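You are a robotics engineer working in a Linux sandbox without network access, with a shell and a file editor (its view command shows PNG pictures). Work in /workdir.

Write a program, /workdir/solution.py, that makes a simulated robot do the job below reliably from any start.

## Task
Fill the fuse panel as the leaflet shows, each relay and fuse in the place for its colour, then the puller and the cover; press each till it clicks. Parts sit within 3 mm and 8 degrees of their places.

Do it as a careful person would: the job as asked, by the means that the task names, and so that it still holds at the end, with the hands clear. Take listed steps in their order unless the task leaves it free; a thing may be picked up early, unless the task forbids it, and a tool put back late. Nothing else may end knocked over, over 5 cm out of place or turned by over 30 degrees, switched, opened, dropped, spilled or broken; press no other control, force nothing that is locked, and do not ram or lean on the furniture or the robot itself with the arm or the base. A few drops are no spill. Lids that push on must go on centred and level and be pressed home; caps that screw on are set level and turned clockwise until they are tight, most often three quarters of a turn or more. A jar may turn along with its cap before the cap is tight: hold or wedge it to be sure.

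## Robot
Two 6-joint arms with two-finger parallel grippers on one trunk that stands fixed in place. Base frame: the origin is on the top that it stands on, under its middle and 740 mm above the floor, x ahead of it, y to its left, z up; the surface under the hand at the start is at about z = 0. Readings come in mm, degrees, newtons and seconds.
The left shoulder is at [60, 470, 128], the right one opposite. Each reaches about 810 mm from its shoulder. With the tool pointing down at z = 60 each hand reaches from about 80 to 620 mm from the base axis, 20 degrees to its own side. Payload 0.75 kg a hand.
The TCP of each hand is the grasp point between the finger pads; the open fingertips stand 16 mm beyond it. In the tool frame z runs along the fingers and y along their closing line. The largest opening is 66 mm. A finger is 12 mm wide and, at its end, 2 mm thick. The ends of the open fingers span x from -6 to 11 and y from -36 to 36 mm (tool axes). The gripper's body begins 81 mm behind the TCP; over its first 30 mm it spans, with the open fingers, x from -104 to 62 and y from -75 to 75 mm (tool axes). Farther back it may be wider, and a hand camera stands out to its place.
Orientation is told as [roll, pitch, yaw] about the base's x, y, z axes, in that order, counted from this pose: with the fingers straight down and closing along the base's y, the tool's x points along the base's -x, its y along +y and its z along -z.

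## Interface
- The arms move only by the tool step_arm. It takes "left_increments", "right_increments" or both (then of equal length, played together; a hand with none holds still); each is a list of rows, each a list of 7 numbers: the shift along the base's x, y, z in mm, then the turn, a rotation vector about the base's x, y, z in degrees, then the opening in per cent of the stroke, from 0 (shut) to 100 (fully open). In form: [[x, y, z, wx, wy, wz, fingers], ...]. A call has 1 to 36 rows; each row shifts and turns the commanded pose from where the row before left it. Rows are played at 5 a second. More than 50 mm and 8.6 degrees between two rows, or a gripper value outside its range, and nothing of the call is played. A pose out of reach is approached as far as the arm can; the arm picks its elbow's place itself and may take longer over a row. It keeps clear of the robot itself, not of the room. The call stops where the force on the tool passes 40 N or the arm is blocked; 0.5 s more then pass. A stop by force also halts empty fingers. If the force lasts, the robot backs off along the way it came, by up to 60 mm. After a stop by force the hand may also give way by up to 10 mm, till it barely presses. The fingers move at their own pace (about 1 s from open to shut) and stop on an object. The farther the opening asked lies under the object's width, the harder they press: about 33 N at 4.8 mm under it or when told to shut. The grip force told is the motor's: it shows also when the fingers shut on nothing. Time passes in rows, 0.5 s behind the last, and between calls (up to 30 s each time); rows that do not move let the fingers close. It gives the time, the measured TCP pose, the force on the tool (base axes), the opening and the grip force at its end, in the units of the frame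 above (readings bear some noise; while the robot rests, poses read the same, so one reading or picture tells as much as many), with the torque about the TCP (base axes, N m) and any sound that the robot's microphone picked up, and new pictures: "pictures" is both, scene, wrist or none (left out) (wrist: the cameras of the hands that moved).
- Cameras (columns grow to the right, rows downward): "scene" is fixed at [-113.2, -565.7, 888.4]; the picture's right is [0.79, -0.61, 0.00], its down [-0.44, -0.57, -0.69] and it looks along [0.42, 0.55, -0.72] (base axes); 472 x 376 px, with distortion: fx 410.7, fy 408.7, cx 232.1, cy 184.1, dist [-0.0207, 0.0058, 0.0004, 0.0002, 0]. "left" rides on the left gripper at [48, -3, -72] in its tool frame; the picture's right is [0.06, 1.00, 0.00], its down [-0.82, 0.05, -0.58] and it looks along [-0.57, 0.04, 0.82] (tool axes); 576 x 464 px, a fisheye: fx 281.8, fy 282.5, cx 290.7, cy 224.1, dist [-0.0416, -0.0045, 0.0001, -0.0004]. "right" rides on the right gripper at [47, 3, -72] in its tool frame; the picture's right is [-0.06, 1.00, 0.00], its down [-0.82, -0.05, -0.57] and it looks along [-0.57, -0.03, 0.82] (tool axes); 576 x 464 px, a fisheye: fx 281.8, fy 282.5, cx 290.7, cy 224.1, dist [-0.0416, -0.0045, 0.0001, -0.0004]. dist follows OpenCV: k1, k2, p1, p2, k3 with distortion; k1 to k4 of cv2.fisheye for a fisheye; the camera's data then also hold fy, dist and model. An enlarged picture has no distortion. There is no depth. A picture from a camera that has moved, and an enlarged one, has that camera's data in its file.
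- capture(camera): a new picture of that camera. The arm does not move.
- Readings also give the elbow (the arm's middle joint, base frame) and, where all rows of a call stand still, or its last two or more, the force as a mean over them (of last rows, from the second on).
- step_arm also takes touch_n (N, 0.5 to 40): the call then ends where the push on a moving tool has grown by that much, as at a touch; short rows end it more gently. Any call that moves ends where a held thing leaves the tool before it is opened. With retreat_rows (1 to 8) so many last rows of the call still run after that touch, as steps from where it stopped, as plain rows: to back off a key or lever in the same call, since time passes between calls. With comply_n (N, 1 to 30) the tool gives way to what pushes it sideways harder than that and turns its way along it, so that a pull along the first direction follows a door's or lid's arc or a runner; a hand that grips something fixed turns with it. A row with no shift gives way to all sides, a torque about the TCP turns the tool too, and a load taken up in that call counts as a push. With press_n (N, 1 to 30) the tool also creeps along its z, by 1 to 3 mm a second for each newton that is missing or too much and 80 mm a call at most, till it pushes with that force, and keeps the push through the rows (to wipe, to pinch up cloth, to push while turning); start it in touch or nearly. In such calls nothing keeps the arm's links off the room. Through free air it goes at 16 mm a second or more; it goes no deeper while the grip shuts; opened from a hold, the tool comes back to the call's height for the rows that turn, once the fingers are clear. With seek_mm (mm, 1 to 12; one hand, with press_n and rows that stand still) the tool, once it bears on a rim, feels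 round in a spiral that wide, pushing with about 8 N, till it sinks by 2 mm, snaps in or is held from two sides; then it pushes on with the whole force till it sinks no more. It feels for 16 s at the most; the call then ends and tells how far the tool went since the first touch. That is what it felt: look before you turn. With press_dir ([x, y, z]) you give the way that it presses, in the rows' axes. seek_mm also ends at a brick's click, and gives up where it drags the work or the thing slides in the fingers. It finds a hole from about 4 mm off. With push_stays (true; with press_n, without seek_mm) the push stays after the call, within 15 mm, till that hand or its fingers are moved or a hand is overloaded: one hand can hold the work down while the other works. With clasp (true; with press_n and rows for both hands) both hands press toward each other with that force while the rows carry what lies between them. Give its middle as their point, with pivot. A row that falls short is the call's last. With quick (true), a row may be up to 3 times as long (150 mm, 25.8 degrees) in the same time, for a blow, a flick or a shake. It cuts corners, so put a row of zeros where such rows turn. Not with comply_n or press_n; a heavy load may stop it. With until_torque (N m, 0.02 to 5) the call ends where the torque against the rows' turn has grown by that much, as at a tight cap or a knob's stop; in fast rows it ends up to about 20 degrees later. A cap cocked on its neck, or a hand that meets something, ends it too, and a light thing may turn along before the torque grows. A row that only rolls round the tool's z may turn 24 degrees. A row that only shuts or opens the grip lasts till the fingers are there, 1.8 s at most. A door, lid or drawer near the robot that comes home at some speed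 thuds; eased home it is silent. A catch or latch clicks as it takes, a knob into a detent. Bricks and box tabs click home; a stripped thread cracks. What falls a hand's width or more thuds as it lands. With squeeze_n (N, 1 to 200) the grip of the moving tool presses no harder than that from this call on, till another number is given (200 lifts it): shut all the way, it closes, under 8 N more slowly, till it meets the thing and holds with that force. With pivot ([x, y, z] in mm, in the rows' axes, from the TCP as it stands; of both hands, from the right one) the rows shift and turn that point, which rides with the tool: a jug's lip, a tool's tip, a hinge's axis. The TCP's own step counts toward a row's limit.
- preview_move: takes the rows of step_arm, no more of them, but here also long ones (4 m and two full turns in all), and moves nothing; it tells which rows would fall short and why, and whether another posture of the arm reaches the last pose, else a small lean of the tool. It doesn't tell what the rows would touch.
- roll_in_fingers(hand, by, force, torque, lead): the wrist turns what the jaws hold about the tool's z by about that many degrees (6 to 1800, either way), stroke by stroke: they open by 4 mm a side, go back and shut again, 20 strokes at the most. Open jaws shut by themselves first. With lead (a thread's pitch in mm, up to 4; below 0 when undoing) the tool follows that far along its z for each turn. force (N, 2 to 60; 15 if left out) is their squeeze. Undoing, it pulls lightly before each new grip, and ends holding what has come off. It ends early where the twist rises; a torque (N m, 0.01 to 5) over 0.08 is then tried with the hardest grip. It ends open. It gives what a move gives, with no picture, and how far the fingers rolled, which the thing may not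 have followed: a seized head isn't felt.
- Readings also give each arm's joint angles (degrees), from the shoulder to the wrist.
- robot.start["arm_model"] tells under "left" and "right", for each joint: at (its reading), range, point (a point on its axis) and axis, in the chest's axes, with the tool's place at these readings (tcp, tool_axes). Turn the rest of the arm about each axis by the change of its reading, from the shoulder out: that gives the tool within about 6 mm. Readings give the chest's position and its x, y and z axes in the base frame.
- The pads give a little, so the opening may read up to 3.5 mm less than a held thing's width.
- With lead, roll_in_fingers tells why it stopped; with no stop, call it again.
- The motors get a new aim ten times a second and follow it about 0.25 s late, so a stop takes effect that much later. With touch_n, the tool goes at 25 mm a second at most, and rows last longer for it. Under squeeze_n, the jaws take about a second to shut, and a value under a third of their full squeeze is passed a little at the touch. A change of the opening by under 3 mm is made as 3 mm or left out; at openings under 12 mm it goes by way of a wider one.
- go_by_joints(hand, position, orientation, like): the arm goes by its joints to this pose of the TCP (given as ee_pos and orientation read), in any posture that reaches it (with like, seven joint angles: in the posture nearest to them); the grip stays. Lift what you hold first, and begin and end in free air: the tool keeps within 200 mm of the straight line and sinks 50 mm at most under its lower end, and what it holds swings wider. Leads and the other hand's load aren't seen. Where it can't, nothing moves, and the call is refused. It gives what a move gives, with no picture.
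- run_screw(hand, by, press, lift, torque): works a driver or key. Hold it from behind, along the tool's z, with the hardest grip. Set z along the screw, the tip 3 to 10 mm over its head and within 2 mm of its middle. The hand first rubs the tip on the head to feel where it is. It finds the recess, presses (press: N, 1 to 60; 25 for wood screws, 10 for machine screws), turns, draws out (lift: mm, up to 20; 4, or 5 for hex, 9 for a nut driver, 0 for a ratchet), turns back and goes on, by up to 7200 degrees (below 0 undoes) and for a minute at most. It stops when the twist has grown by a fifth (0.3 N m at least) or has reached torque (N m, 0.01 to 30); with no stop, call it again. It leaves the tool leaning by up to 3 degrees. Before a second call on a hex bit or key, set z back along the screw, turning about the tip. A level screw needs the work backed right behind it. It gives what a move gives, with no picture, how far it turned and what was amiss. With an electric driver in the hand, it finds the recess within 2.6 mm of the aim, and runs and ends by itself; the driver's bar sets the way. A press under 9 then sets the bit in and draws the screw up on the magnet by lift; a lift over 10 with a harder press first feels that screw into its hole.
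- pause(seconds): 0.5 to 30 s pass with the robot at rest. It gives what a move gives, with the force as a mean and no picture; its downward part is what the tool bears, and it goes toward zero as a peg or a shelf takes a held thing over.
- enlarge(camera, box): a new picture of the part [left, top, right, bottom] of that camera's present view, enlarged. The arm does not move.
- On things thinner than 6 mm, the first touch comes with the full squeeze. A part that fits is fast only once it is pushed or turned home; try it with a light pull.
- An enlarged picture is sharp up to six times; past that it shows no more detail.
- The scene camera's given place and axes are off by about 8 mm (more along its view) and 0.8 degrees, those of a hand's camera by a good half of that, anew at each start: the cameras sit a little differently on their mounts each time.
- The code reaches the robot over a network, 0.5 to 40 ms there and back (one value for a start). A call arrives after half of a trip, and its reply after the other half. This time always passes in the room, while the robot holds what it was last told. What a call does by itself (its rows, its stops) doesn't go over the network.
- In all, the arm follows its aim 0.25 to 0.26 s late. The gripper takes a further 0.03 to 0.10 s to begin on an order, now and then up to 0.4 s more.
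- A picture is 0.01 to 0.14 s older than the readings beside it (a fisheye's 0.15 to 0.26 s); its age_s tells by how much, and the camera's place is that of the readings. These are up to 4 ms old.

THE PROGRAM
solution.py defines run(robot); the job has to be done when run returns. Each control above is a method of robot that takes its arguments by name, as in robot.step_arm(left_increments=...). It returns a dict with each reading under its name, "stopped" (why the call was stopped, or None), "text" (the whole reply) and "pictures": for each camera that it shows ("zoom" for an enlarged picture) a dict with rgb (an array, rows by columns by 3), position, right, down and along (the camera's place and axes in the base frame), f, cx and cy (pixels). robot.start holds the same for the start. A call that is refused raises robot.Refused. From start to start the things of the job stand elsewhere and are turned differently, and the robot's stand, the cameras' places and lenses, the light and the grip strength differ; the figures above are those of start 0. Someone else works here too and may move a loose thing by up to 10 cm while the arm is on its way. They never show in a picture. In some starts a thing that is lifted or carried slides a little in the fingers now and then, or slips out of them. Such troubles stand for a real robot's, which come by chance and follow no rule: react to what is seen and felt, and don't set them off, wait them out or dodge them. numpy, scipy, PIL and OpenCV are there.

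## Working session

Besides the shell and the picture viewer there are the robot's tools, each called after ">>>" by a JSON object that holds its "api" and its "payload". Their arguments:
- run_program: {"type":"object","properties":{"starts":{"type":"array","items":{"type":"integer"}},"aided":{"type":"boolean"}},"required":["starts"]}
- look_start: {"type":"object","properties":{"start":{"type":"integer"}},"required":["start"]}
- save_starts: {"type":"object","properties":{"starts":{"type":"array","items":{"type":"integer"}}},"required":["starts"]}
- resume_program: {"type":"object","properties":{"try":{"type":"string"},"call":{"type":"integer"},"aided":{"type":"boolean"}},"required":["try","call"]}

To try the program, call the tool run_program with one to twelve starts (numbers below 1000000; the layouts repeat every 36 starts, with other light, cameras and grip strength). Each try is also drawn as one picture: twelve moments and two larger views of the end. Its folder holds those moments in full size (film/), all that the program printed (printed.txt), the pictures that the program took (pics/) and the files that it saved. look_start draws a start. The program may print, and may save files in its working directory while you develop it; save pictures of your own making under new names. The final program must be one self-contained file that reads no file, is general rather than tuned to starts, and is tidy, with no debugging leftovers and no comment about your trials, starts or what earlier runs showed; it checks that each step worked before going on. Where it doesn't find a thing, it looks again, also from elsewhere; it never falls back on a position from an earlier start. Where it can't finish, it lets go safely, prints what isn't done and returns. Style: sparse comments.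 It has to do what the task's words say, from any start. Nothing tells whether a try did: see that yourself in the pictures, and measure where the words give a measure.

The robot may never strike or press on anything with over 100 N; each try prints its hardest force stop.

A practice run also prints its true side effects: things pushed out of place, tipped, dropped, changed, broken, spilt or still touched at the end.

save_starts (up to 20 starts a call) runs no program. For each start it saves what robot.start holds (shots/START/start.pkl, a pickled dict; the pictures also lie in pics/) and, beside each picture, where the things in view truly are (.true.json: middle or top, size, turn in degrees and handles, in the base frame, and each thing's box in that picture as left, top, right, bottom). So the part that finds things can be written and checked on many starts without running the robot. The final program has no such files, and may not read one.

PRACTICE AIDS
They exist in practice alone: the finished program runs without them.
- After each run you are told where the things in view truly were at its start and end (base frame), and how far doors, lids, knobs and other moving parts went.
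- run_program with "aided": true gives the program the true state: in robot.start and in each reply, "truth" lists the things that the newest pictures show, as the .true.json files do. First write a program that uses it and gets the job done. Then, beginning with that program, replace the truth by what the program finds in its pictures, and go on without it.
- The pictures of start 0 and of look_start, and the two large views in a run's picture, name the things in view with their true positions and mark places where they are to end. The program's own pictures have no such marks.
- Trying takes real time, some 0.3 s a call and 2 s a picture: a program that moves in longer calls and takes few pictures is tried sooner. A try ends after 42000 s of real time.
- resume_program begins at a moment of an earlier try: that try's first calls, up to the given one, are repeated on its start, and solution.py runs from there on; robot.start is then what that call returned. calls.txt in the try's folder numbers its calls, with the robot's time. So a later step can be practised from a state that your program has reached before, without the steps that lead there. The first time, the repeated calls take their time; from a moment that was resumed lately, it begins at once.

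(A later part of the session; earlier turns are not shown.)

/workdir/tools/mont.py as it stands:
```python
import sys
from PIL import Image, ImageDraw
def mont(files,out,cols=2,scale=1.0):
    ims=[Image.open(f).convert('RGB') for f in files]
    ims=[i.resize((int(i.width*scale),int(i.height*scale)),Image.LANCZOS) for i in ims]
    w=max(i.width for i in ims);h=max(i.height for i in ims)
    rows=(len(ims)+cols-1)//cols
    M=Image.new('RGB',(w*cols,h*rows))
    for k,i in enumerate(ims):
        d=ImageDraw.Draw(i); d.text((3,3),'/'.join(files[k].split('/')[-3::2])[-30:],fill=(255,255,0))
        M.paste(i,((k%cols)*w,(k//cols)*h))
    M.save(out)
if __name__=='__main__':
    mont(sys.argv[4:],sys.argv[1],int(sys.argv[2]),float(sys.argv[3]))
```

View /workdir/v/a.jpg

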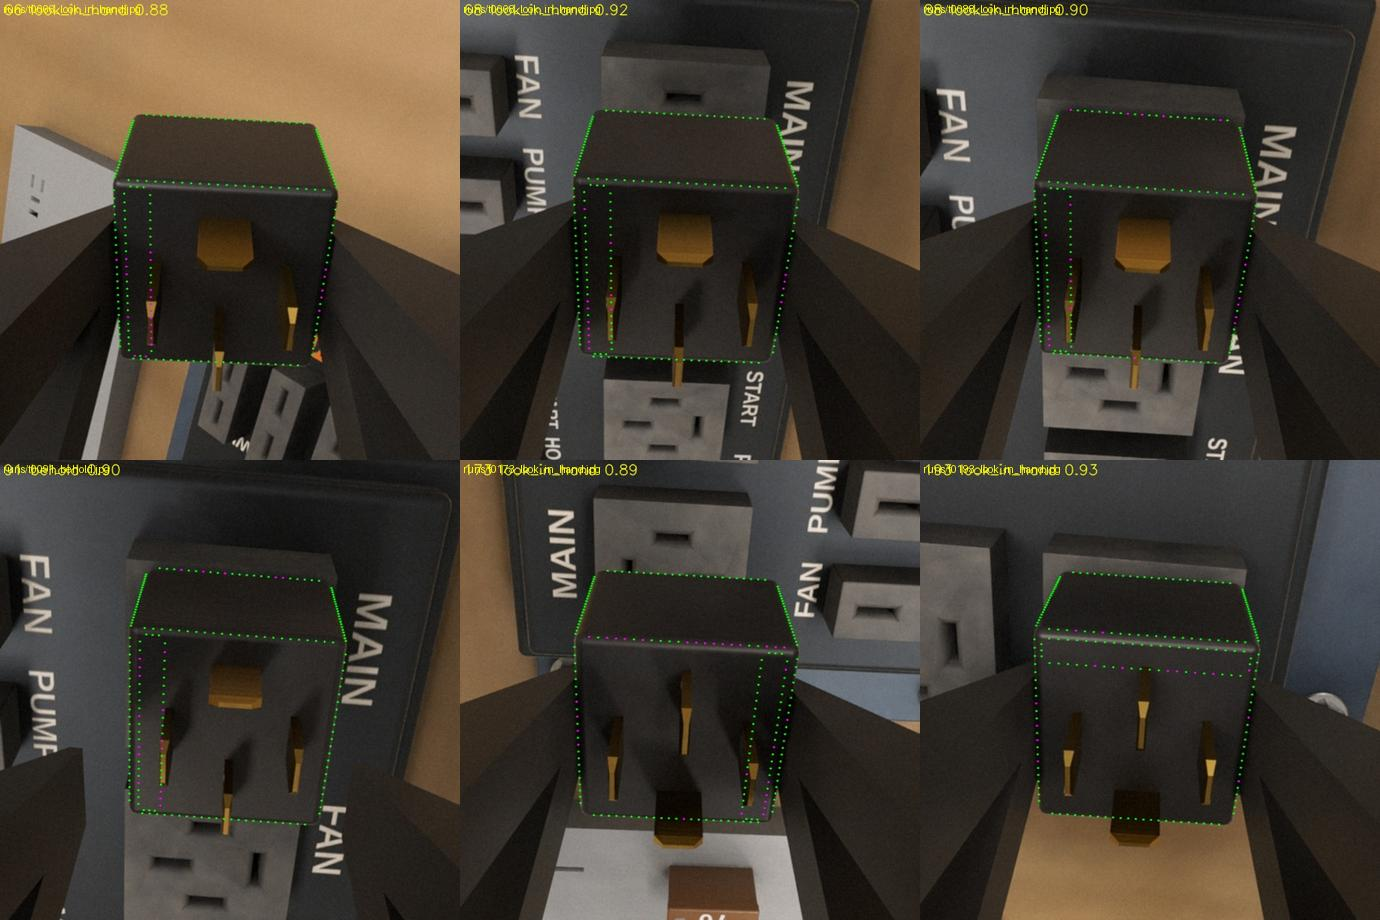

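```bash
cd /workdir; R=runs/027_start37; python3 tools/mont.py v/a.jpg 3 0.8 $R/t0037_close.jpg $R/t0040_behold.jpg $R/t0048_look_in_hand.jpg $R/t0050_look_in_hand.jpg $R/t0053_hand_over.jpg $R/t0257_look_in_hand.jpg
```

```text
(no output)
```

View /workdir/v/a.jpg

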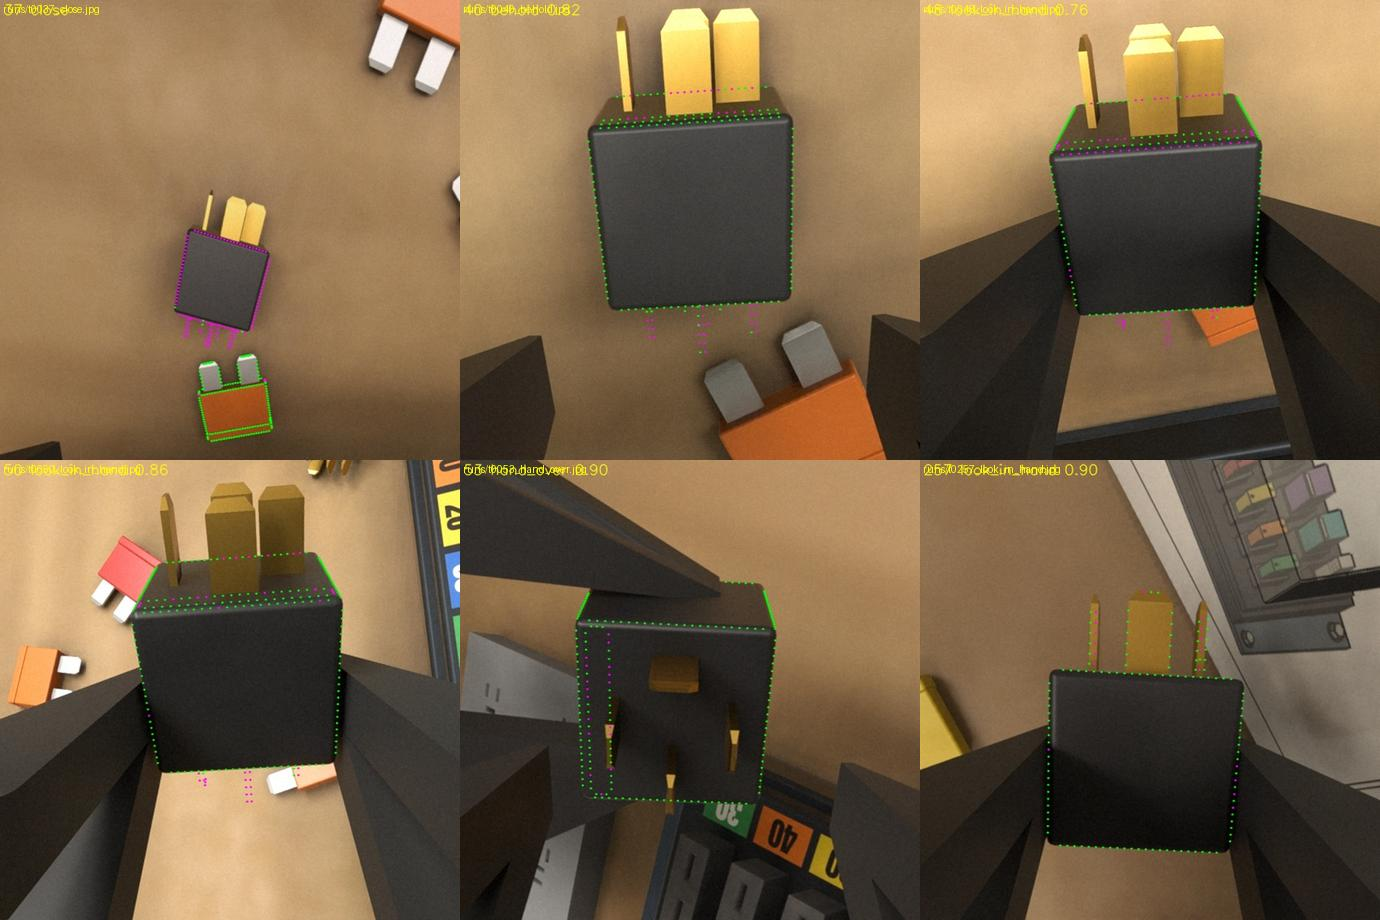

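```bash
cd /workdir; cat src/50_scene* src/60_find*
```

```text
# ---------------------------------------------------------------- colours

BENCH = np.array([172.0, 138.0, 95.0])
HUES = {  # hue, its tolerance, least saturation; with the picture balanced on the bench's colour
    'red': (357, 13, 0.25), 'yellow': (56, 13, 0.25), 'green': (128, 26, 0.18),
    'teal': (180, 18, 0.3), 'blue': (218, 16, 0.45), 'purple': (275, 25, 0.22)}


def hsv(rgb):
    return cv2.cvtColor(np.asarray(rgb, np.float32) / 255, cv2.COLOR_RGB2HSV).transpose(2, 0, 1)


def bench_gain(rgb):
    hue, sat, value = hsv(rgb)
    wood = (hue > 15) & (hue < 48) & (sat > 0.3) & (sat < 0.7) & (value > 0.25)
    return BENCH / np.median(rgb[wood], 0) if wood.mean() > 0.02 else np.ones(3)


def ramp(x, low, high):
    return np.clip((x - low) / (high - low), 0, 1)


def likeness(view, colour):
    """From 0 to 1 for each pixel."""
    hue, sat, value = view.tones
    if colour == 'wood':
        return ramp(np.abs(hue - 35), 12, 9) * ramp(sat * value, 0.13, 0.17) * ramp(np.abs(sat - 0.48), 0.23, 0.18) * ramp(value, 0.26, 0.32)
    if colour == 'black':
        return ramp(value, 0.52, 0.44) * ramp(sat * value, 0.11, 0.07)
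    if colour == 'grey':
        return ramp(value, 0.28, 0.38) * ramp(sat, 0.22, 0.14)
    if colour == 'dull':
        return np.maximum(likeness(view, 'black'), ramp(sat, 0.22, 0.14) * ramp(value, 0.95, 0.8))
    if colour == 'steel':
        return ramp(cv2.GaussianBlur(sat * np.cos((hue - 210) * DEG), (0, 0), 1.5), 0.01, 0.07)
    if colour == 'white':
        return ramp(value, 0.55, 0.65) * ramp(sat, 0.28, 0.2)
    if colour == 'orange':
        hue = hue - 14 * np.maximum(ramp(sat, 0.6, 1), (view.rgb[..., 0] > 250) * ramp(sat, 0.5, 0.56) * (hue > 24))
        return ramp(hue, 6, 10) * ramp(hue, 30, 27) * ramp(sat, 0.25, 0.35) * ramp(value, 0.2, 0.3)
    centre, tolerance, least = HUES[colour]
    off = np.abs((hue - centre + 180) % 360 - 180)
    return ramp(off, 1.3 * tolerance, 0.8 * tolerance) * ramp(sat, least - 0.06, least + 0.06) * ramp(value, 0.12, 0.2)


def blobs(weights, least):
    count, _, stats, centres = cv2.connectedComponentsWithStats((weights > 0.5).astype(np.uint8))
    return centres[1:][stats[1:, 4] >= least].reshape(-1, 2)


# ---------------------------------------------------------------- the panel as the yardstick for both arms

def align(view, points, pixels, guess, cov):
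    """The pose near the guess that puts these points on these pixels, and its uncertainty."""
    at, info = guess, np.linalg.inv(cov)
    for _ in range(6):
        now = view.project(apply(at, points)).ravel()
        jac = np.array([view.project(apply(at @ from_twist(d), points)).ravel() - now for d in np.eye(6) * 1e-4]).T / 1e-4
        normal = jac.T @ jac / 4 + info
        at = at @ from_twist(np.linalg.solve(normal, jac.T @ (pixels.ravel() - now) / 4 - info @ twist(inv(guess) @ at)))
    return at, np.linalg.inv(normal)


def sway(tool, at, mm, degrees):
    """The uncertainty of a thing's pose that comes of the tool's."""
    carry = adjoint(inv(at) @ tool)
    return carry @ spread(mm, degrees) @ carry.T


def spot_panel(view, tool):
    """A first pose of the panel, from its row of coloured labels."""
    labels = np.array([[-53, y, DECK] for kind, _, _, y in SOCKETS if kind == 'fuse'])
    pixels = {c: blobs(cv2.GaussianBlur(likeness(view, c), (0, 0), 1.2) * 1.3, 8) for c in set(FUSE_COLOURS)}
    places = {c: view.ground(p, DECK) for c, p in pixels.items()}
    best = []
    for (i, a), (j, b) in itertools.combinations(enumerate(FUSE_COLOURS), 2):
        for p, q in itertools.product(places[a], places[b]) if j - i in (2, 3, 4) else ():
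            if abs(np.linalg.norm(p - q) / 22 / (j - i) - 1) < 0.25:
                gaps = [np.linalg.norm(places[c] - p - (q - p) * (k - i) / (j - i), axis=1) for k, c in enumerate(FUSE_COLOURS)]
                matches = [(k, g.argmin()) for k, g in enumerate(gaps) if len(g) and g.min() < 6]
                if len(matches) > len(best):
                    r = axes(EZ, np.cross(p - q, EZ))
                    best, guess = matches, pose(r, p - r @ labels[i])
    if len(best) < 5:
        return None
    return align(view, labels[[k for k, _ in best]], np.array([pixels[FUSE_COLOURS[k]][n] for k, n in best]),
                 guess, sway(tool, guess, 12, 3) + spread([20, 20, 0.1], [0.1, 0.1, 5]))


def calibrate(arms, sights, panel):
    """Sets the joint offsets that explain the sights of the panel, and gives its pose."""
    prior = np.r_[np.tile([1, 1.2, 1.5, 2.5, 1.2, 3], 2) * DEG, 200, 200, 1]
    for _ in range(3):
        normal = np.diag(prior ** -2.0)
        pull = -normal @ np.r_[arms[0].offsets, arms[1].offsets, 0, 0, 0]
        for arm, q, tool, cov in sights:
            seen, model = panel @ tool, arm.chain(q + arm.offsets)[0]
            miss = np.r_[seen[:3, 3] - model[:3, 3], rotvec(seen[:3, :3] @ model[:3, :3].T)]
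            carry = adjoint(shift(*-seen[:3, 3]) @ panel)
            jac, k = np.zeros((6, 15)), 6 * arms.index(arm)
            jac[:, k:k + 6] = arm.jacobian(q + arm.offsets)
            jac[:, 12:] = -carry[:, [0, 1, 5]]
            info = np.linalg.inv(carry @ cov @ carry.T + spread(1.3, 0.35))
            normal += jac.T @ info @ jac
            pull += jac.T @ info @ miss
        d = np.linalg.solve(normal, pull)
        for k, arm in enumerate(arms):
            arm.offsets = arm.offsets + d[6 * k:6 * k + 6]
        panel = panel @ from_twist(np.r_[d[12:14], 0, 0, 0, d[14]])
    return panel


# ---------------------------------------------------------------- finding things

def plan_view(views, colour, z):
    """How far the views agree on a colour, for each cell of a level."""
    points = grid(z)
    seen = sum(seen_on(view, view.open, points) for view in views)
    return (sum(seen_on(view, view.open * likeness(view, colour), points) for view in views) / (seen + 0.3)).astype(np.float32)


def rectangles(image, size, rim, allowed, count):
    """The best places of a rectangle that is filled in the image and has an empty rim: (score, pose)."""
    reach = int((np.hypot(*size) / 2 + rim) / CELL) + 1
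    offsets = np.stack(np.meshgrid(*[np.arange(-reach, reach + 1) * CELL] * 2, indexing='ij'), -1)
    yaws, scores = np.arange(0, 180, 4), []
    for yaw in yaws:
        out = (np.abs(offsets @ about(2, yaw * DEG)[:2, :2]) - np.array(size) / 2).max(-1)
        inner, outer = ramp(out, 2, -2), ramp(out, 0, 4) * (out < rim)
        scores.append(cv2.filter2D(image, -1, (inner / inner.sum() - outer / outer.sum()).astype(np.float32)))
    best, found = np.max(scores, 0) * allowed, []
    for _ in range(count):
        cell = np.unravel_index(best.argmax(), best.shape)
        yaw = yaws[np.argmax([score[cell] for score in scores])]
        found.append((best[cell], pose(about(2, yaw * DEG), grid(0)[cell])))
        best[np.linalg.norm(grid(0) - grid(0)[cell], axis=-1) < max(size) * 0.7] = 0
    return found


KINDS = {'black': 'cube', 'grey': 'cube', 'purple': 'slim', 'teal': 'slim',
         'orange': 'fuse', 'yellow': 'fuse', 'blue': 'fuse', 'green': 'fuse', 'red': 'fuse', 'white': 'puller'}
PULLER_SLOT = shift(55.5, -26.5, 4)  # in its carrier
LATTICE = np.array(list(itertools.product(np.linspace(-0.5, 0.5, 4), repeat=3)))
QUARTER_TURNS = Rotation.create_group('O').as_matrix().round()


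def size_of(kind):
    return BODY[kind][1] - BODY[kind][0]


def enclosed(view, sums, size, r, p):
    """The evidence within the outlines of boxes (rotations r, middles p), from its sums along the rows."""
    signs = np.array(list(itertools.product((-1, 1), repeat=3)))
    ends = view.project(signs * size / 2 @ r.swapaxes(1, 2) + p[:, None])
    eye = np.einsum('nji,nj->ni', r, view.at[:3, 3] - p)
    total, steps = np.zeros(len(r)), (np.arange(8)[:, None] + 0.5) / 8
    for k, (a, sign) in itertools.product(range(3), enumerate(signs)):
        if sign[k] < 0:
            i, j, b = (k + 1) % 3, (k + 2) % 3, a + (4 >> k)
            facing = (eye[:, i] * sign[i] > size[i] / 2) * 1 - (eye[:, j] * sign[j] > size[j] / 2)
            way = ends[:, b] - ends[:, a]
            col, row = np.moveaxis(np.clip(ends[:, a, None] + steps * way[:, None] + 0.5, 0, view.size - 1).astype(int), -1, 0)
            total -= sign[i] * sign[j] * facing * sums[row, col].mean(1) * way[:, 1]
    return total


def box_poses(view, evidence, patch, size, terrain, level):
    """Poses of a box resting on the terrain whose outline fills the patch, the best first: (score, pose)."""
    rng = np.random.default_rng(0)
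    near = cv2.dilate(patch.astype(np.uint8), square(9)) > 0
    sums = np.cumsum(np.where(near, evidence, np.minimum(evidence, 0)), 1)
    centre, area = np.mean(np.nonzero(patch), 1)[::-1], patch.sum()

    def gap(r, p):
        return terrain.gap(LATTICE * size @ r.swapaxes(1, 2) + p[:, None])

    def score(r, p):
        height = gap(r, p)
        return (enclosed(view, sums, size, r, p) / area - 0.04 * np.maximum(-1.5 - height, 0)
                - 0.008 * np.maximum(height - 2, 0))

    if level:
        r = (about(2, np.arange(0, 180, 5) * DEG)[:, None] @ [np.eye(3), about(0, np.pi / 2), about(1, np.pi / 2)]).reshape(-1, 3, 3)
    else:
        r = Rotation.random(2500, 0).as_matrix()
    z = np.full(len(r), size.min() / 2)
    for _ in range(3):
        p = view.ground(np.tile(centre, (len(r), 1)), z[:, None])
        z = z - np.clip(gap(r, p), -8, 8)
    scores = score(r, p)
    best = [k + 3 * n for k in range(3) for n in np.argsort(-scores[k::3])[:7 if level else 14]]
    r, p = r[best], p[best]
    for step in (1, 0.7, 0.5, 0.35, 0.25, 0.15, 0.1):
        d = rng.standard_normal((len(r), 40, 6)) * step * np.r_[2.5, 2.5, 2, np.array([not level, not level, 0.6]) * 8 * DEG]
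        d[:, 0] = 0
        rs = Rotation.from_rotvec(d[..., 3:].reshape(-1, 3)).as_matrix() @ np.repeat(r, 40, 0)
        ps = (p[:, None] + d[..., :3]).reshape(-1, 3)
        scores = score(rs, ps)
        best = scores.reshape(-1, 40).argmax(1) + 40 * np.arange(len(r))
        r, p, scores = rs[best], ps[best], scores[best]
    found = []
    for k in np.argsort(-scores):
        if all(np.abs(np.abs(r[k].T @ at[:3, :3]) * size - np.diag(size)).max() > 5 for _, at in found):
            found.append((scores[k], pose(r[k], p[k])))
    return [(score, at) for score, at in found[:6] if score > found[0][0] - 0.3]


def turned_alike(kind, at, within=3.5):
    """The poses in which a part's body takes up the same room as in this one."""
    size, middle = size_of(kind), shift(*BODY[kind].mean(0))
    turns = [r for r in QUARTER_TURNS if np.abs(np.abs(r) @ size - size).max() < within]
    return [at @ middle @ pose(r) @ inv(middle) for r in turns if kind in KEYED or r[0, 0] > 0]


def at_rest(view, at, kind, terrain, level):
    """The pose slid along the line of sight onto the terrain; a level one is trued up."""
    middle = shift(*BODY[kind].mean(0))
    at = at @ middle
    if level:
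        up = at[:3, :3] @ at[2, :3].round()
        at[:3, :3] = rot(np.cross(unit(up), EZ)) @ at[:3, :3]
    points = apply(at, LATTICE * size_of(kind))
    gap = points[:, 2].min() - np.percentile(terrain.under(points), 70) if level else np.clip(terrain.gap(points), -3, 3)
    sight = at[:3, 3] - view.at[:3, 3]
    return shift(*-sight / sight[2] * gap) @ at @ inv(middle)


def on_blades(view, at, kind):
    """A relay that stands upright on the bench does so on its blades."""
    sight = apply(at, BODY[kind].mean(0)) - view.at[:3, 3]
    return shift(*sight / sight[2] * (BLADE - at[2, 3])) @ at if kind in KEYED and at[2, 2] > 0.97 and at[2, 3] < 10 else at


def best_fits(kind, guesses, mm, degrees, view, screens):
    fits = [Fit(SHAPES[kind], guess, sway(shift(*guess[:3, 3]), guess, mm, degrees), [view], screens, floor=0.03, searches=0)
            for guess in guesses]
    return sorted(fits, key=lambda fit: -fit.support)


def fit_part(view, evidence, patch, kind, terrain, may_lean):
    """The part that a patch shows: its pose, and from 0 to 1 how well that fits."""
    size, middle, options = size_of(kind), shift(*BODY[kind].mean(0)), []
    screens, near = view.fingers(), cv2.dilate(patch.astype(np.uint8), square(9)) > 0
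    for level in (True, False)[:1 + may_lean]:
        for filled, at in box_poses(view, evidence, patch, size, terrain, level):
            cov = sway(shift(*at[:3, 3]), at @ inv(middle), *((2, [0.8, 0.8, 5]) if level else (1.5, 5)))
            fit = Fit(BARE[kind], at @ inv(middle), cov, [view], screens, floor=0.03, searches=1)
            inside = shade(view, [(fit.at, BODY[kind])])
            filled = (evidence * inside * (near | (evidence < 0))).sum() / patch.sum()
            options.append((filled + 1.5 * fit.score + 0.1 * level, filled, fit, level))
            _, filled, fit, best_level = max(options, key=lambda option: option[0])
            if filled > 0.9 and fit.share > 0.9:
                break
        if filled > 0.88 and fit.share > 0.88:
            break
    at, level = fit.at, best_level

    def worth(fit):
        sunk = -terrain.gap(apply(fit.at, [[0, 0, 2 - BLADE * bool(BLADES[kind])]]))
        return fit.support - 2 * max(sunk, 0) * (fit.at[2, 2] < 0.97 or fit.at[2, 3] < 8)

    guesses = [on_blades(view, guess, kind) for guess in turned_alike(kind, at)]
    fit = max(best_fits(kind, guesses, 1, [1, 1, 2] if level else 3, view, screens), key=worth)
    at = at_rest(view, fit.at, kind, terrain, level and np.abs(fit.at[2, :3]).max() > 0.993)
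    return on_blades(view, at, kind), min(filled + 0.15, fit.share)


def halves(patch):
    pixels = np.argwhere(patch) - np.argwhere(patch).mean(0)
    first = np.zeros_like(patch)
    first[patch] = pixels @ np.linalg.svd(pixels, full_matrices=False)[2][0] > 0
    return [first, patch & ~first]


def apart(a, b):
    return np.linalg.norm((a.middle() - b.middle())[:2])


def overlap(a, b):
    return apart(a, b) < (18 if 'cube' in (a.kind, b.kind) else 8)


def blocks_of(things):
    return [block for thing in things if thing for block in thing.blocks()]


def flat(at):
    return pose(axes(EZ, at[:3, 0]), at[:3, 3] * [1, 1, 0])


def fit_cover(at, view):
    return Fit(SHAPES['cover'], at, spread([5, 5, 2], [0.7, 0.7, 4]), [view], view.fingers(), floor=0.025)


def find_cover(views, allowed):
    """Tries the cover's shape wherever the views show a colourless bar at its handle's height over the bench."""
    best, least = None, 0.66
    allowed = allowed & (cv2.blur(plan_view(views, 'wood', 0), (25, 25)) > 0.4)
    for _, at in rectangles(plan_view(views, 'dull', 72), (16, 70), 10, allowed, 10):
        showing = [view for view in views if seen_on(view, view.open, apply(at, corners(HANDLE))).all()]
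        fits = [fit_cover(at, view) for view in sorted(showing, key=lambda view: np.linalg.norm((view.at - at)[:3, 3]))[:3]]
        fits = sorted(fits, key=lambda fit: -fit.share)[:2]
        if fits and np.mean([fit.share for fit in fits]) > least:
            best, least = Thing('cover', 'clear', flat(fits[0].at)), np.mean([fit.share for fit in fits])
            best.merit = least
    return best


class Scene:
    """What is where on the bench."""

    def __init__(self):
        self.panel, self.cover, self.face = None, None, panel_shape()
        self.carriers, self.loose, self.seated = [], [], []
        self.ground, self.outside = np.zeros(EXTENT, np.float32), Relief([])

    def colours(self):
        """Those still to be found; a stray puller is only told from the rest once they are gone."""
        return {colour for _, colour, _, _ in SOCKETS[len(self.seated):-1]} or {'white'}

    def fixtures(self):
        return blocks_of([self.panel, self.cover, *self.carriers, *self.seated])

    def relief(self, without=None):
        things = [self.panel, self.cover, *self.carriers, *self.seated, *self.loose]
        return Relief(blocks_of(thing for thing in things if thing is not without), self.ground)

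    def terrain(self):
        """What a loose part can lie on."""
        return Relief([(at, b + [[1.5, 1.5, 0], [-1.5, -1.5, 0]]) for at, b in self.fixtures()])

    def seat(self, thing):
        self.seated.append(thing)
        self.face.join(thing.shape, apply(inv(self.panel.at), thing.at[:3, 3]), 0.3 if thing.colour == 'black' else 0.7)

    def forget(self, thing):
        if thing is self.cover:
            self.cover = None
        else:
            self.loose.remove(thing)

    def remember(self, thing):
        if thing.kind == 'cover':
            self.cover = thing
        else:
            self.loose.append(thing)

    def map(self, views, shoulders):
        """Finds all but the panel anew in wide views."""
        cells = grid(0)
        allowed = (Relief(self.panel.blocks()).under(cells, 20) == 0) & (cells[..., 0] > 120) & (cells[..., 0] < 580)
        self.carriers = [Thing('carrier', 'grey', Fit(SHAPES['carrier'], at, spread([3, 3, 0.3], [0.1, 0.1, 2]), views).at)
                         for score, at in rectangles(plan_view(views, 'grey', 16), (168, 100), 12, allowed, 2) if score > 0.55]
        self.cover = find_cover(views, allowed) or self.cover
        clutter = Clutter()
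        for view in views:
            clutter.carve(view, self.fixtures())
        self.ground, taken = clutter.heights(shoulders)
        self.outside = Relief([], taken)
        slots = [carrier.at @ turn(EZ, angle) @ PULLER_SLOT for carrier in self.carriers for angle in (0, 180)]
        self.loose = self.hints(views) + self.pullers(views, slots) * (len(self.seated) < len(SOCKETS))

    def evidences(self, view):
        """For each colour and pixel: 1 where a loose part shows, below 0 where none can be, 0 where that is unknown."""
        dark = shade(view, [block for block in blocks_of([self.panel, self.cover, *self.seated]) if block[1] is not BASE], 1.5)
        plate, carriers = shade(view, [(self.panel.at, BASE)], 1.5), shade(view, blocks_of(self.carriers), 1.5)
        labels = shade(view, [(self.panel.at, box((-62, -44), 180, (DECK - 1, DECK + 1)))], 1)
        steel = likeness(view, 'steel') * (plate & ~dark)
        against = 0.15 + 0.85 * np.maximum(likeness(view, 'wood') * ramp(view.tones[2], 0.3, 0.5), steel) + 0.3 * (dark | carriers)
        for colour in self.colours():
            like = likeness(view, colour) * (1 - steel * (colour in ('black', 'grey', 'white')))
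            seated = shade(view, blocks_of(thing for thing in self.seated if thing.colour == colour or colour == 'white'), 2)
            doubt = {'black': dark, 'grey': dark | carriers, 'white': carriers | labels}.get(colour, labels & (like > 0.3))
            doubt = doubt | seated | ~view.open
            yield colour, np.where(doubt, 0, like - (1 - like) * against).astype(np.float32)

    def spots(self, view, evidence, kind, terrain):
        """Patches on the bench that are about as large as such a part: mask, place, area in parts."""
        width, thick, height = size_of(kind)
        per_mm = view.f[0] / (view.at[2, 3] - thick)
        mask = cv2.morphologyEx((evidence > 0.1).astype(np.uint8), cv2.MORPH_CLOSE, square(int(1.5 * per_mm) + 1))
        mask = cv2.morphologyEx(mask, cv2.MORPH_OPEN, square(int((10 if kind == 'cube' else 3) * per_mm) + 1))
        _, labels, stats, centres = cv2.connectedComponentsWithStats(mask)
        for k in np.flatnonzero(stats[:, 4] > 20)[1:]:
            ray = view.ground(np.tile(centres[k], (40, 1)), np.arange(78, -1, -2)[:, None] + 0.7 * thick)
            place = ray[np.argmax(ray[:, 2] - 0.7 * thick <= terrain.under(ray) + 0.01)]
            pixel = view.rays(centres[k] + [[0, 0], [1, 0], [0, 1]]) * np.linalg.norm(place - view.at[:3, 3])
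            area = stats[k, 4] * np.linalg.norm(np.cross(*(pixel[1:] - pixel[0]))) / (width * height)
            if 0.3 + 0.2 * (kind == 'cube') < area < 3.4 and not self.outside.under(place, 10 * (kind == 'cube')):
                yield labels == k, place, area

    def hints(self, views):
        """Places where wide views agree on a patch of a part's colour."""
        terrain, found, spots = self.terrain(), [], {colour: [] for colour in KINDS}
        for view in views:
            for colour, evidence in self.evidences(view):
                spots[colour] += [place for _, place, _ in self.spots(view, evidence, KINDS[colour], terrain)]
        for colour, kind in KINDS.items():
            places = np.reshape(spots[colour], (-1, 3))
            while len(places):
                near = np.linalg.norm((places[:, None] - places)[..., :2], axis=-1) < 13
                members = near[near.sum(1).argmax()]
                place = places[members].mean(0)
                places = places[np.linalg.norm((places - place)[:, :2], axis=1) > 20]
                thing = Thing(kind, colour, shift(*place - BODY[kind].mean(0)), False)
                thing.merit = members.sum() / (sum(seen_on(view, view.open, place) for view in views) + 0.5)
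                thing.colour = 'brown' if colour == 'orange' and self.on_carrier(place) else colour
                found += [thing] * bool(thing.merit > 0.15 and members.sum() >= min(2, len(views)))
        return found

    def parts(self, view):
        """The loose parts that show whole in an enlarged view."""
        terrain, found, shut = self.terrain(), [], cv2.dilate((~view.open).astype(np.uint8), square(5)) > 0
        spots = [(colour, evidence, *spot) for colour, evidence in self.evidences(view)
                 for spot in self.spots(view, evidence, KINDS[colour], terrain)]
        for colour, evidence, patch, place, area in spots:
            if (patch & shut).any():
                continue
            kind, several = KINDS[colour], area > (2.3 if KINDS[colour] == 'cube' else 1.7)
            crowded = several or sum(np.linalg.norm(other[3] - place) < 36 for other in spots) > 1
            for piece in halves(patch) if several else [patch]:
                at, merit = fit_part(view, evidence, piece, kind, terrain, crowded or terrain.under(place, 26) > 0)
                found.append(Thing(kind, colour, at, merit > 0.74))
                found[-1].merit, found[-1].colour = merit, self.true_colour(view, found[-1])
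        found.sort(key=lambda thing: -thing.merit)
        return [thing for k, thing in enumerate(found) if not any(overlap(thing, other) for other in found[:k])]

    def true_colour(self, view, thing):
        """Tells black from grey, and orange from the brown of the spare fuse in its carrier."""
        value = np.median(np.r_[view.tones[2][shade(view, [(thing.at, BODY[thing.kind])], -1.5)], 0.5])
        if thing.kind == 'cube':
            return 'grey' if value > 0.58 else 'black'
        return 'brown' if thing.colour == 'orange' and value < 0.85 and self.on_carrier(thing.middle()) else thing.colour

    def on_carrier(self, place):
        return any((np.abs(apply(inv(thing.at), place)[:2]) < thing.shape.boxes[0][1, :2]).all() for thing in self.carriers)

    def pullers(self, views, slots):
        """How well a puller standing at each of these poses fits the views."""
        found = []
        for at in slots:
            screens = block_solids([(at, box(60, 60, (-4, 11.5)))]) + views[0].fingers() * (len(views) == 1)
            fit = Fit(SHAPES['puller'], at, spread([3.5, 3.5, 0.2], [1, 1, 3]), views, screens, floor=0.03)
            top = apply(fit.at, LATTICE * [8, 4, 0] + [0, 0, HEIGHT['puller']])
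            white = max(seen_on(view, likeness(view, 'white'), top).mean() for view in views)
            found.append(Thing('puller', 'white', fit.at, len(views) == 1 and fit.share * white > 0.6 and fit.count > 26))
            found[-1].merit = min(fit.share * white, 0.75)
        return found

    def update(self, close, wide):
        """Takes in a close look: what it shows replaces what was thought to be there."""
        def in_view(thing):
            return seen_on(close, close.open, thing.middle() + corners(box(30, 30, 0))).all()

        slots = [thing.at for thing in self.loose if thing.kind == 'puller' and self.on_carrier(thing.middle()) and in_view(thing)]
        found = self.parts(close) + [thing for thing in self.pullers([close], slots) if thing.merit > 0.5]
        wood = likeness(close, 'wood')
        for old in list(self.loose):
            heirs = [new for new in found if overlap(new, old) or (new.colour == old.colour and apart(new, old) < 22)]
            if heirs:
                new = min(heirs, key=lambda thing: apart(thing, old) - 10 * (thing.colour == old.colour))
                if old.sure and old.fresh and old.merit > new.merit + 0.05 and new.colour == old.colour:
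                    found.remove(new)
                    continue
                new.sights, new.shunned = max(new.sights, old.sights, key=len), old.shunned
                self.loose.remove(old)
            elif in_view(old):
                old.sure, old.merit = False, old.merit / 2
                bare = seen_on(close, wood, old.middle() + LATTICE * [16, 16, 0]).mean() > 0.85
                if bare or old.merit < 0.1 or old.kind == 'puller':
                    self.loose.remove(old)
        for thing in found:
            thing.fresh = True
        self.loose += found
        wanted = [colour for _, colour, _, _ in SOCKETS[len(self.seated):]]
        for thing in self.hints([wide]):
            known = sum(other.colour == thing.colour and other.merit > 0.3 for other in self.loose)
            if known < wanted.count(thing.colour) and not in_view(thing) and all(apart(thing, other) > 22 for other in self.loose):
                thing.merit = 0.3
                self.loose.append(thing)
```

```bash
cd /workdir; cat tools/replay.py; cat tools/rerun.py; cat tools/rerun2.py; cat tools/rec.py; cat tools/trace.py; cat tools/fault.py; cat tools/build.sh
```

```text
exec(open('/workdir/tools/dev.py').read())
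def scan(run, wanted):
    """call number -> (reply with the last readings, picture record); streams the log"""
    f=open(glob.glob(f'/workdir/runs/{run}*/log.pks')[0],'rb'); out={}; start=last=pickle.load(f)['reply']
    while len(out)<len(wanted):
        try: e=pickle.load(f)
        except Exception: break
        if 'left_ee_pos' in e['reply']: last=e['reply']
        if e['n'] in wanted: out[e['n']]=(last,e)
    return start,out
def arms_of(start,offsets=None):
    arms={h:Arm(start,h) for h in HANDS}
    for k,(h,arm) in enumerate(arms.items()):
        view=HandView(start['pictures'][h],arm); view.at=arm.mount
        fit=Fit(finger_shape(FULL_OPENING),np.eye(4),sway(arm.mount,np.eye(4),[3,3,5],[.3,.3,.5]),[view],floor=0.03)
        arm.mount=inv(fit.at)@arm.mount
        if offsets is not None: arm.offsets=np.array(offsets[k])*DEG
    return arms
def views(run,wanted,offsets=None):
    start,got=scan(run,set(wanted)); arms=arms_of(start,offsets); out={}
    for n in wanted:
        last,e=got[n]; arm=arms[e['kw']['camera']]; arm.read(last); out[n]=HandView(list(e['reply']['pictures'].values())[0],arm)
    return out
def fits(run,keep):
    f=open(f'/workdir/runs/{run}/fits.pks','rb'); L=[]
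    while True:
        try: L.append(pickle.load(f))
        except Exception: break
    L=[e for e in L if keep(e)]
    V=views(run,sorted({e['n'] for e in L}))
    import copy
    for e in L: e['view']=copy.copy(V[e['n']]); e['view'].at=e['cam']; e['run']=run
    return L
def tw(t): return twist(t)*[1,1,1,1/DEG,1/DEG,1/DEG]
exec(open('/workdir/tools/slim.py').read())
"""rerun.py RUN SRC [last call]: replays a recorded run with its own sources; dumps the inputs of map/update/pick to RUN/steps.pks"""
import sys, glob, pickle, copy
run_, src = sys.argv[1:3]; last = int(sys.argv[3]) if len(sys.argv) > 3 else 1e9
for _f in sorted(glob.glob(f'/workdir/exp/{src}/[0-9]*.py')): exec(compile(open(_f).read(), _f, 'exec'))
class Done(Exception): pass
class Replay:
    class Refused(Exception): pass
    def __init__(s): s.f = open(f'/workdir/runs/{run_}/log.pks', 'rb'); s.start = pickle.load(s.f)['reply']; s.n = 0; s.next = None
    def __getattr__(s, name):
        def call(**kw):
            try: e = s.next or pickle.load(s.f)
            except Exception: raise Done()
            s.next = None
            if e['name'] != name and name == 'go_by_joints': s.next = e; raise s.Refused()
            assert e['name'] == name, (e['n'], e['name'], name)
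            s.n = e['n']
            if s.n > last: raise Done()
            return e['reply']
        return call
R = Replay(); out = open(f'/workdir/runs/{run_}/steps.pks', 'wb')
exec(open('/workdir/tools/slim.py').read())
def hook(cls, name):
    f = getattr(cls, name)
    def g(self, *a):
        pickle.dump(dict(n=R.n, name=name, scene=getattr(self, 'scene', self), args=a, arms=getattr(self, 'arms', None)), out); out.flush()
        return f(self, *a)
    setattr(cls, name, g)
hook(Scene, 'map'); hook(Scene, 'update')
_b = Fitter.bring
def _bring(self, thing, seat, *a):
    pickle.dump(dict(n=R.n, name='bring', scene=self.scene, args=(thing, seat), arms=self.arms), out); out.flush(); return _b(self, thing, seat, *a)
Fitter.bring = _bring
try: run(R)
except Done: pass
print('replayed to', R.n)
"""rerun.py RUN SRC [last call]: replays a recorded run with its own sources; dumps the inputs of map/update/pick to RUN/steps.pks"""
import sys, glob, pickle, copy
run_, src = sys.argv[1:3]; last = int(sys.argv[3]) if len(sys.argv) > 3 else 1e9
for _f in sorted(glob.glob(f'/workdir/exp/{src}/[0-9]*.py')): exec(compile(open(_f).read(), _f, 'exec'))
class Done(Exception): pass
class Replay:
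    class Refused(Exception): pass
    def __init__(s): s.f = open(f'/workdir/runs/{run_}/log.pks', 'rb'); s.start = pickle.load(s.f)['reply']; s.n = 0; s.next = None
    def __getattr__(s, name):
        def call(**kw):
            try: e = s.next or pickle.load(s.f)
            except Exception: raise Done()
            s.next = None
            if e['name'] != name and name == 'go_by_joints': s.next = e; raise s.Refused()
            assert e['name'] == name, (e['n'], e['name'], name)
            s.n = e['n']
            if s.n > last: raise Done()
            return e['reply']
        return call
R = Replay(); out = None
exec(open('/workdir/tools/slim.py').read())
def hook(cls, name):
    f = getattr(cls, name)
    def g(self, *a):
        pickle.dump(dict(n=R.n, name=name, scene=getattr(self, 'scene', self), args=a, arms=getattr(self, 'arms', None)), out); out.flush()
        return f(self, *a)
    setattr(cls, name, g)

_b = Fitter.bring
def _bring(self, thing, seat, *a):
    pickle.dump(dict(n=R.n, name='bring', scene=self.scene, args=(thing, seat), arms=self.arms), out); out.flush(); return _b(self, thing, seat, *a)

exec(open(sys.argv[4]).read())
try: run(R)
except Done: pass
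print('replayed to', R.n)


# ---- development recorder
import pickle as _pickle, time as _time
class Recorder:
    def __init__(s, robot):
        s._r, s.start, s.Refused, s.log, s.t0 = robot, robot.start, robot.Refused, [], _time.time()
        s.f = open('log.pks', 'wb'); _pickle.dump(dict(name='start', reply=s.start), s.f); s.n = 0; s.tag = None; s.spent = 0
    def __getattr__(s, name):
        if name.startswith('_'): raise AttributeError(name)
        def call(**kw):
            t = _time.time(); r = getattr(s._r, name)(**kw); s.n += 1; s.spent += _time.time() - t
            _pickle.dump(dict(name=name, kw=kw, reply=r, tag=s.tag, n=s.n), s.f); s.f.flush(); s.tag = None
            return r
        return call


# ---- development tracing
np.set_printoptions(precision=1, suppress=True, linewidth=200)
_T = dict(robot=None, k=0, f=None, fits=[])
def tw(t): return twist(t) * [1, 1, 1, 1 / DEG, 1 / DEG, 1 / DEG]
def log(*a):
    print('[%d]' % _T['robot'].n, *a, file=_T['f'], flush=True)
def _snap(view, fits, name):
    im = cv2.cvtColor(view.rgb, cv2.COLOR_RGB2BGR).copy()
    for f in fits:
        if hasattr(f, 'seen'):
            for u, g in zip(f.seen['u'], f.seen['good']): cv2.circle(im, tuple(np.rint(u * 16).astype(int)), 12, (0, 255, 0) if g else (255, 0, 255), -1, cv2.LINE_AA, 4)
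    cv2.putText(im, '%d %s' % (_T['robot'].n, name), (4, 18), 0, .6, (0, 255, 255), 1, cv2.LINE_AA)
    cv2.imwrite('t%04d_%s.jpg' % (_T['robot'].n, name.split()[0]), im)
_fit_init = Fit.__init__
def _fit(self, shape, guess, cov, views, *a, **k):
    _fit_init(self, shape, guess, cov, views, *a, **k)
    import sys
    who = sys._getframe(1).f_code.co_name
    if who in ('fit_cover', 'behold', 'look_in_hand', 'hand_over', 'sight', 'examine', 'pullers', 'check_seat') and len(views) == 1 and _T['f'] and sys._getframe(2).f_code.co_name != 'find_cover':
        log('    fit', who, views[0].arm.hand, '%.2f n%d' % (self.share, self.count), tw(inv(guess) @ self.at)); _snap(views[0], [self], '%s %.2f' % (who, self.share))
        _pickle.dump(dict(n=_T['robot'].n, who=who, kind=next((k for k, v in SHAPES.items() if v is shape), 'panel'), guess=guess, cov=cov, at=self.at, share=self.share, cam=views[0].at, screens=a[0] if a else ()), _T['g']); _T['g'].flush()
Fit.__init__ = _fit
def _wrap(cls, name, before=None, after=None):
    f = getattr(cls, name)
    def g(self, *a, **k):
        if before: before(self, *a, **k)
        try: r = f(self, *a, **k)
        except Trouble as e:
            if name in ('bring', 'locate'): log('TROUBLE', e)
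            raise
        if after: after(self, r, *a, **k)
        return r
    setattr(cls, name, g)
_rec = Fitter.recover
def _recover(self):
    _T['k'] += 1
    if _T['k'] > _T.get('limit', 14): raise SystemError('too many troubles')
    _rec(self)
Fitter.recover = _recover
def _things(L): return ' '.join('%s%s%s%.2f' % (t.colour, '' if t.sure else '?', t.middle().round().astype(int).tolist(), t.merit) for t in L)
def _save(self, *a, **k):
    lens = [a.lens for a in self.arms]
    _pickle.dump(dict(scene=self.scene, arms=self.arms, sights=self.sights, surveys=self.surveys, reply={k: v for k, v in self.body.reply.items() if k != 'pictures'}, n=_T['robot'].n), open('state%02d.pkl' % len(self.scene.seated), 'wb'))
Scene.__getstate__ = lambda s: dict(s.__dict__, ground=s.ground.astype(np.uint16), outside=s.outside.z.astype(np.uint8))
def _sets(s, d): s.__dict__.update(d); s.ground = s.ground.astype(np.float32); s.outside = Relief([], s.outside.astype(np.float32))
Scene.__setstate__ = _sets
_wrap(Fitter, 'install', lambda s, *a: log('INSTALL', len(s.scene.seated), a, 't=%.0f real=%.0f wait=%.0f' % (s.body.reply['clock'], _time.time() - _T['robot'].t0, _T['robot'].spent)))
_wrap(Fitter, 'bring'); _wrap(Fitter, 'locate')
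_wrap(Explorer, 'survey', None, lambda s, r: log('survey', len(s.sights), tw(s.scene.panel.at), [a.offsets / DEG for a in s.arms], 'carriers', [c.at[:2, 3] for c in s.scene.carriers], 'cover', s.scene.cover and tw(s.scene.cover.at), _things(s.scene.loose)))
_wrap(Explorer, 'examine', lambda s, t: log('  examine', _things([t])))
def _upd(s, r, close, wide):
    L = [t for t in s.loose if t.fresh or not t.sure and t.merit == 0.3]; log('    seen', _things(L))
    _snap(close, [Fit(t.shape, t.at, spread(.01, .01), [close], searches=0) for t in L], 'close')
_wrap(Scene, 'update', None, _upd)
_wrap(Fitter, 'pick', lambda s, t, h, g, o: log('  pick', _things([t]), h.arm.hand, 'axis', h.axis(), 'open+%.0f' % (o - h.width()), 'tilt %.0f skew %.0f' % (lean((t.at @ g)[:3, 2], -EZ), np.linalg.norm(tw(h.at @ g)[3:]))))
_wrap(Fitter, 'hand_over', lambda s, p, t: log('  hand over at', p[:3, 3]))
_wrap(Fitter, 'set_down', lambda s, t: log('  set down', t[:3, 3]))
def _plug(s, seat, d): _T['seat'] = seat; _T['hold'] = s.hold; log('  plug in', s.hold.arm.hand, 'axis', s.hold.axis(), 'depth %.1f' % (HEIGHT[s.hold.kind] - apply(inv(s.hold.at), TIP)[2]), 'yaw %.0f' % lean((seat @ inv(s.hold.at))[:3, 0], -EX))
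_wrap(Fitter, 'plug_in', _plug, lambda s, r, *a: log('  plugged', r))
_wrap(Fitter, 'press_home', lambda s, *a: log('  press home'))
_wrap(Fitter, 'recover', lambda s: log('  recover'))
_wrap(Body, 'push', None, lambda s, r, arm, q, F: log('    push', F, tw(inv(_T['seat']) @ _T['hold'].pose()), arm.force, s.heard, r or ''))
_wrap(Body, 'line_up', None, lambda s, r, *a, **k: log('    line_up', r[:3]))
_wrap(Body, 'grip', None, lambda s, r, arm, o, **k: log('    grip', arm.hand, '%.1f' % o, arm.opening, s.reply[arm.hand + '_grip_force'], arm.force) if o == 0 else None)
_wrap(Body, 'send', None, lambda s, r, *a, **k: r and log('    STOPPED', r))
_st = stripe_turn
def stripe_turn(*a):
    r = _st(*a); log('    stripe', r[0], '%.2f' % r[1]); return r
_run = run
def run(robot):
    _T['robot'] = robot = Recorder(robot); _T['f'] = open('trace.txt', 'w'); _T['g'] = open('fits.pks', 'wb')
    try: _run(robot)
    finally: log('END real=%.0f' % (_time.time() - robot.t0))


# ---- development fault injection
import os as _os, sys as _sys
_FAULTS = {36: {0: 'meet', 3: 'above', 5: 'above', 7: 'lift', 13: 'lift'}, 37: {4: 'taker', 6: 'carry', 9: 'meet', 13: 'above'},
           38: {2: 'meet', 5: 'taker', 10: 'above', 14: 'lift'}, 40: {0: 'above', 8: 'carry', 13: 'carry'},
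           41: {3: 'carry', 12: 'above', 14: 'carry'}, 42: {1: 'carry', 2: 'carry', 11: 'above', 14: 'above'}}
_F = dict(_FAULTS.get(int(_os.getcwd().split('start')[-1]) if 'start' in _os.getcwd() else -1, {}))
_lih = Fitter.look_in_hand
def _look(self, *a, **k):
    fr = _sys._getframe(1); who = fr.f_code.co_name; n = len(self.scene.seated); want = _F.get(n); arm = self.hold.arm
    phase = {'pick': 'lift', 'plug_in': 'above'}.get(who) or ('taker' if 'done' in fr.f_locals else 'meet')
    if want and phase == want.replace('carry', 'above'):
        del _F[n]
        if want == 'carry': self.move(arm, arm.line(shift(-15, -10, 45) @ arm.true()))
        log('  FAULT', want, self.hold.pose()[:3, 3])
        self.body.grip(arm, min(66, arm.opening + 14)); self.body.play({arm: [arm.q]}, rest=3); self.body.grip(arm, 0)
        if arm.opening > 3: log('  FAULT: still held', arm.opening)
        self.move(arm, [arm.q], rest=1)
    return _lih(self, *a, **k)
Fitter.look_in_hand = _look
#!/bin/bash
# build.sh [extra files]: src -> solution.py (+ dev extras)
cd /workdir && cat src/[0-9]*.py "$@" > solution.py && python3 -c "import ast;ast.parse(open('/workdir/solution.py').read())" && wc -l solution.py
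```

```bash
cd /workdir; cat tools/dev.py tools/slim.py; cat exp/s3.py | head -40; du -sh runs; df -h . | tail -1; ls runs/*/fits.pks | wc -l; ls runs/*/fits.pks | tr '\n' ' ' | sed 's/runs\///g; s/\/fits.pks//g'
```

```text
import glob, pickle, sys, time
for _f in sorted(glob.glob('/workdir/src/[0-9]*.py')): exec(compile(open(_f).read(),_f,'exec'))
np.set_printoptions(precision=2,suppress=True,linewidth=170)
def load(run): return pickle.load(open(glob.glob('/workdir/runs/%03d_*/log.pkl'%run)[0],'rb'))
def overlay(view,fit=None,i=0,scale=1,gain=1.0,text=''):
    im=np.clip(255*(view.rgb/255.)**(1/gain),0,255).astype(np.uint8); im=cv2.resize(im,None,fx=scale,fy=scale,interpolation=cv2.INTER_CUBIC)
    for f in (fit if isinstance(fit,(list,tuple)) else [fit]):
        if f is not None and hasattr(f,'seen'):
            s=f.seen
            for u,g,v in zip(s['u'],s['good'],s['view']):
                if v==i: cv2.circle(im,tuple(np.rint(((u+.5)*scale-.5)*16).astype(int)),14,(0,255,0) if g else (255,0,255),-1,cv2.LINE_AA,4)
    cv2.putText(im,text,(3,14),0,.5,(255,255,0),1,cv2.LINE_AA)
    return im
def sheet(ims,out='/workdir/v/a.png',cols=3,size=None):
    if size: ims=[cv2.resize(i,None,fx=size/max(i.shape[:2]),fy=size/max(i.shape[:2]),interpolation=cv2.INTER_AREA) for i in ims]
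    h=max(i.shape[0] for i in ims);w=max(i.shape[1] for i in ims); M=np.zeros((h*((len(ims)+cols-1)//cols),w*min(cols,len(ims)),3),np.uint8)
    for k,i in enumerate(ims): M[k//cols*h:k//cols*h+i.shape[0],k%cols*w:k%cols*w+i.shape[1]]=i
    cv2.imwrite(out,M[...,::-1])
exec(open('/workdir/tools/calib.py').read())
def pks(run):
    out=[]; f=open(glob.glob(f'/workdir/runs/{run}*/log.pks')[0],'rb')
    while True:
        try: out.append(pickle.load(f))
        except Exception: return out
Scene.__getstate__ = lambda s: dict(s.__dict__, ground=s.ground.astype(np.uint16), outside=s.outside.z.astype(np.uint8))
def _sets(s, d): s.__dict__.update(d); s.ground = s.ground.astype(np.float32); s.outside = Relief([], s.outside.astype(np.float32))
Scene.__setstate__ = _sets
View.__getstate__ = lambda s: {k: v for k, v in s.__dict__.items() if k not in ('smooth', 'tones', 'open')}
def _setv(s, d):
    s.__dict__.update(d); s.smooth = cv2.GaussianBlur((s.rgb * (s.arm.gain if 'gain' in getattr(d.get('arm'), '__dict__', {}) else 1.0)).astype(np.float32), (0, 0), 0.7)
View.__setstate__ = _setv
Thing.__getstate__ = lambda s: {k: v for k, v in s.__dict__.items() if k != 'shape'}
def _sett(s, d): s.__dict__.update(d); s.shape = SHAPES[s.kind]
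Thing.__setstate__ = _sett
def steps(run, keep=lambda e: True):
    f = open(f'/workdir/runs/{run}/steps.pks', 'rb')
    while True:
        try: e = pickle.load(f)
        except EOFError: return
        if keep(e): yield e
exec(open('/workdir/tools/replay.py').read())
L=pickle.load(open('/workdir/exp/stripes.pkl','rb')); o=[]
for k,e in enumerate(L):
    a,p=stripe_turn(e['view'],e['kind'],e['truth']); o.append(p if a==0 else -p)
o=np.array(o); k=np.argsort(o)[:16]; print(dict(zip(k.tolist(),o[k].round(2).tolist())),np.median(o))
9.8G	runs
/dev/vda        252G   12G   70G  15% /
35
021_start0 021_start11 021_start13 022_start1 022_start11 022_start13 022_start2 022_start3 022_start4 023_start2 023_start3 024_start10 024_start5 024_start6 024_start7 024_start8 024_start9 025_start12 025_start14 025_start17 025_start18 025_start19 025_start9 026_start15 026_start16 026_start39 026_start46 026_start48 026_start54 027_start36 027_start37 027_start38 027_start40 027_start41 027_start42 
```

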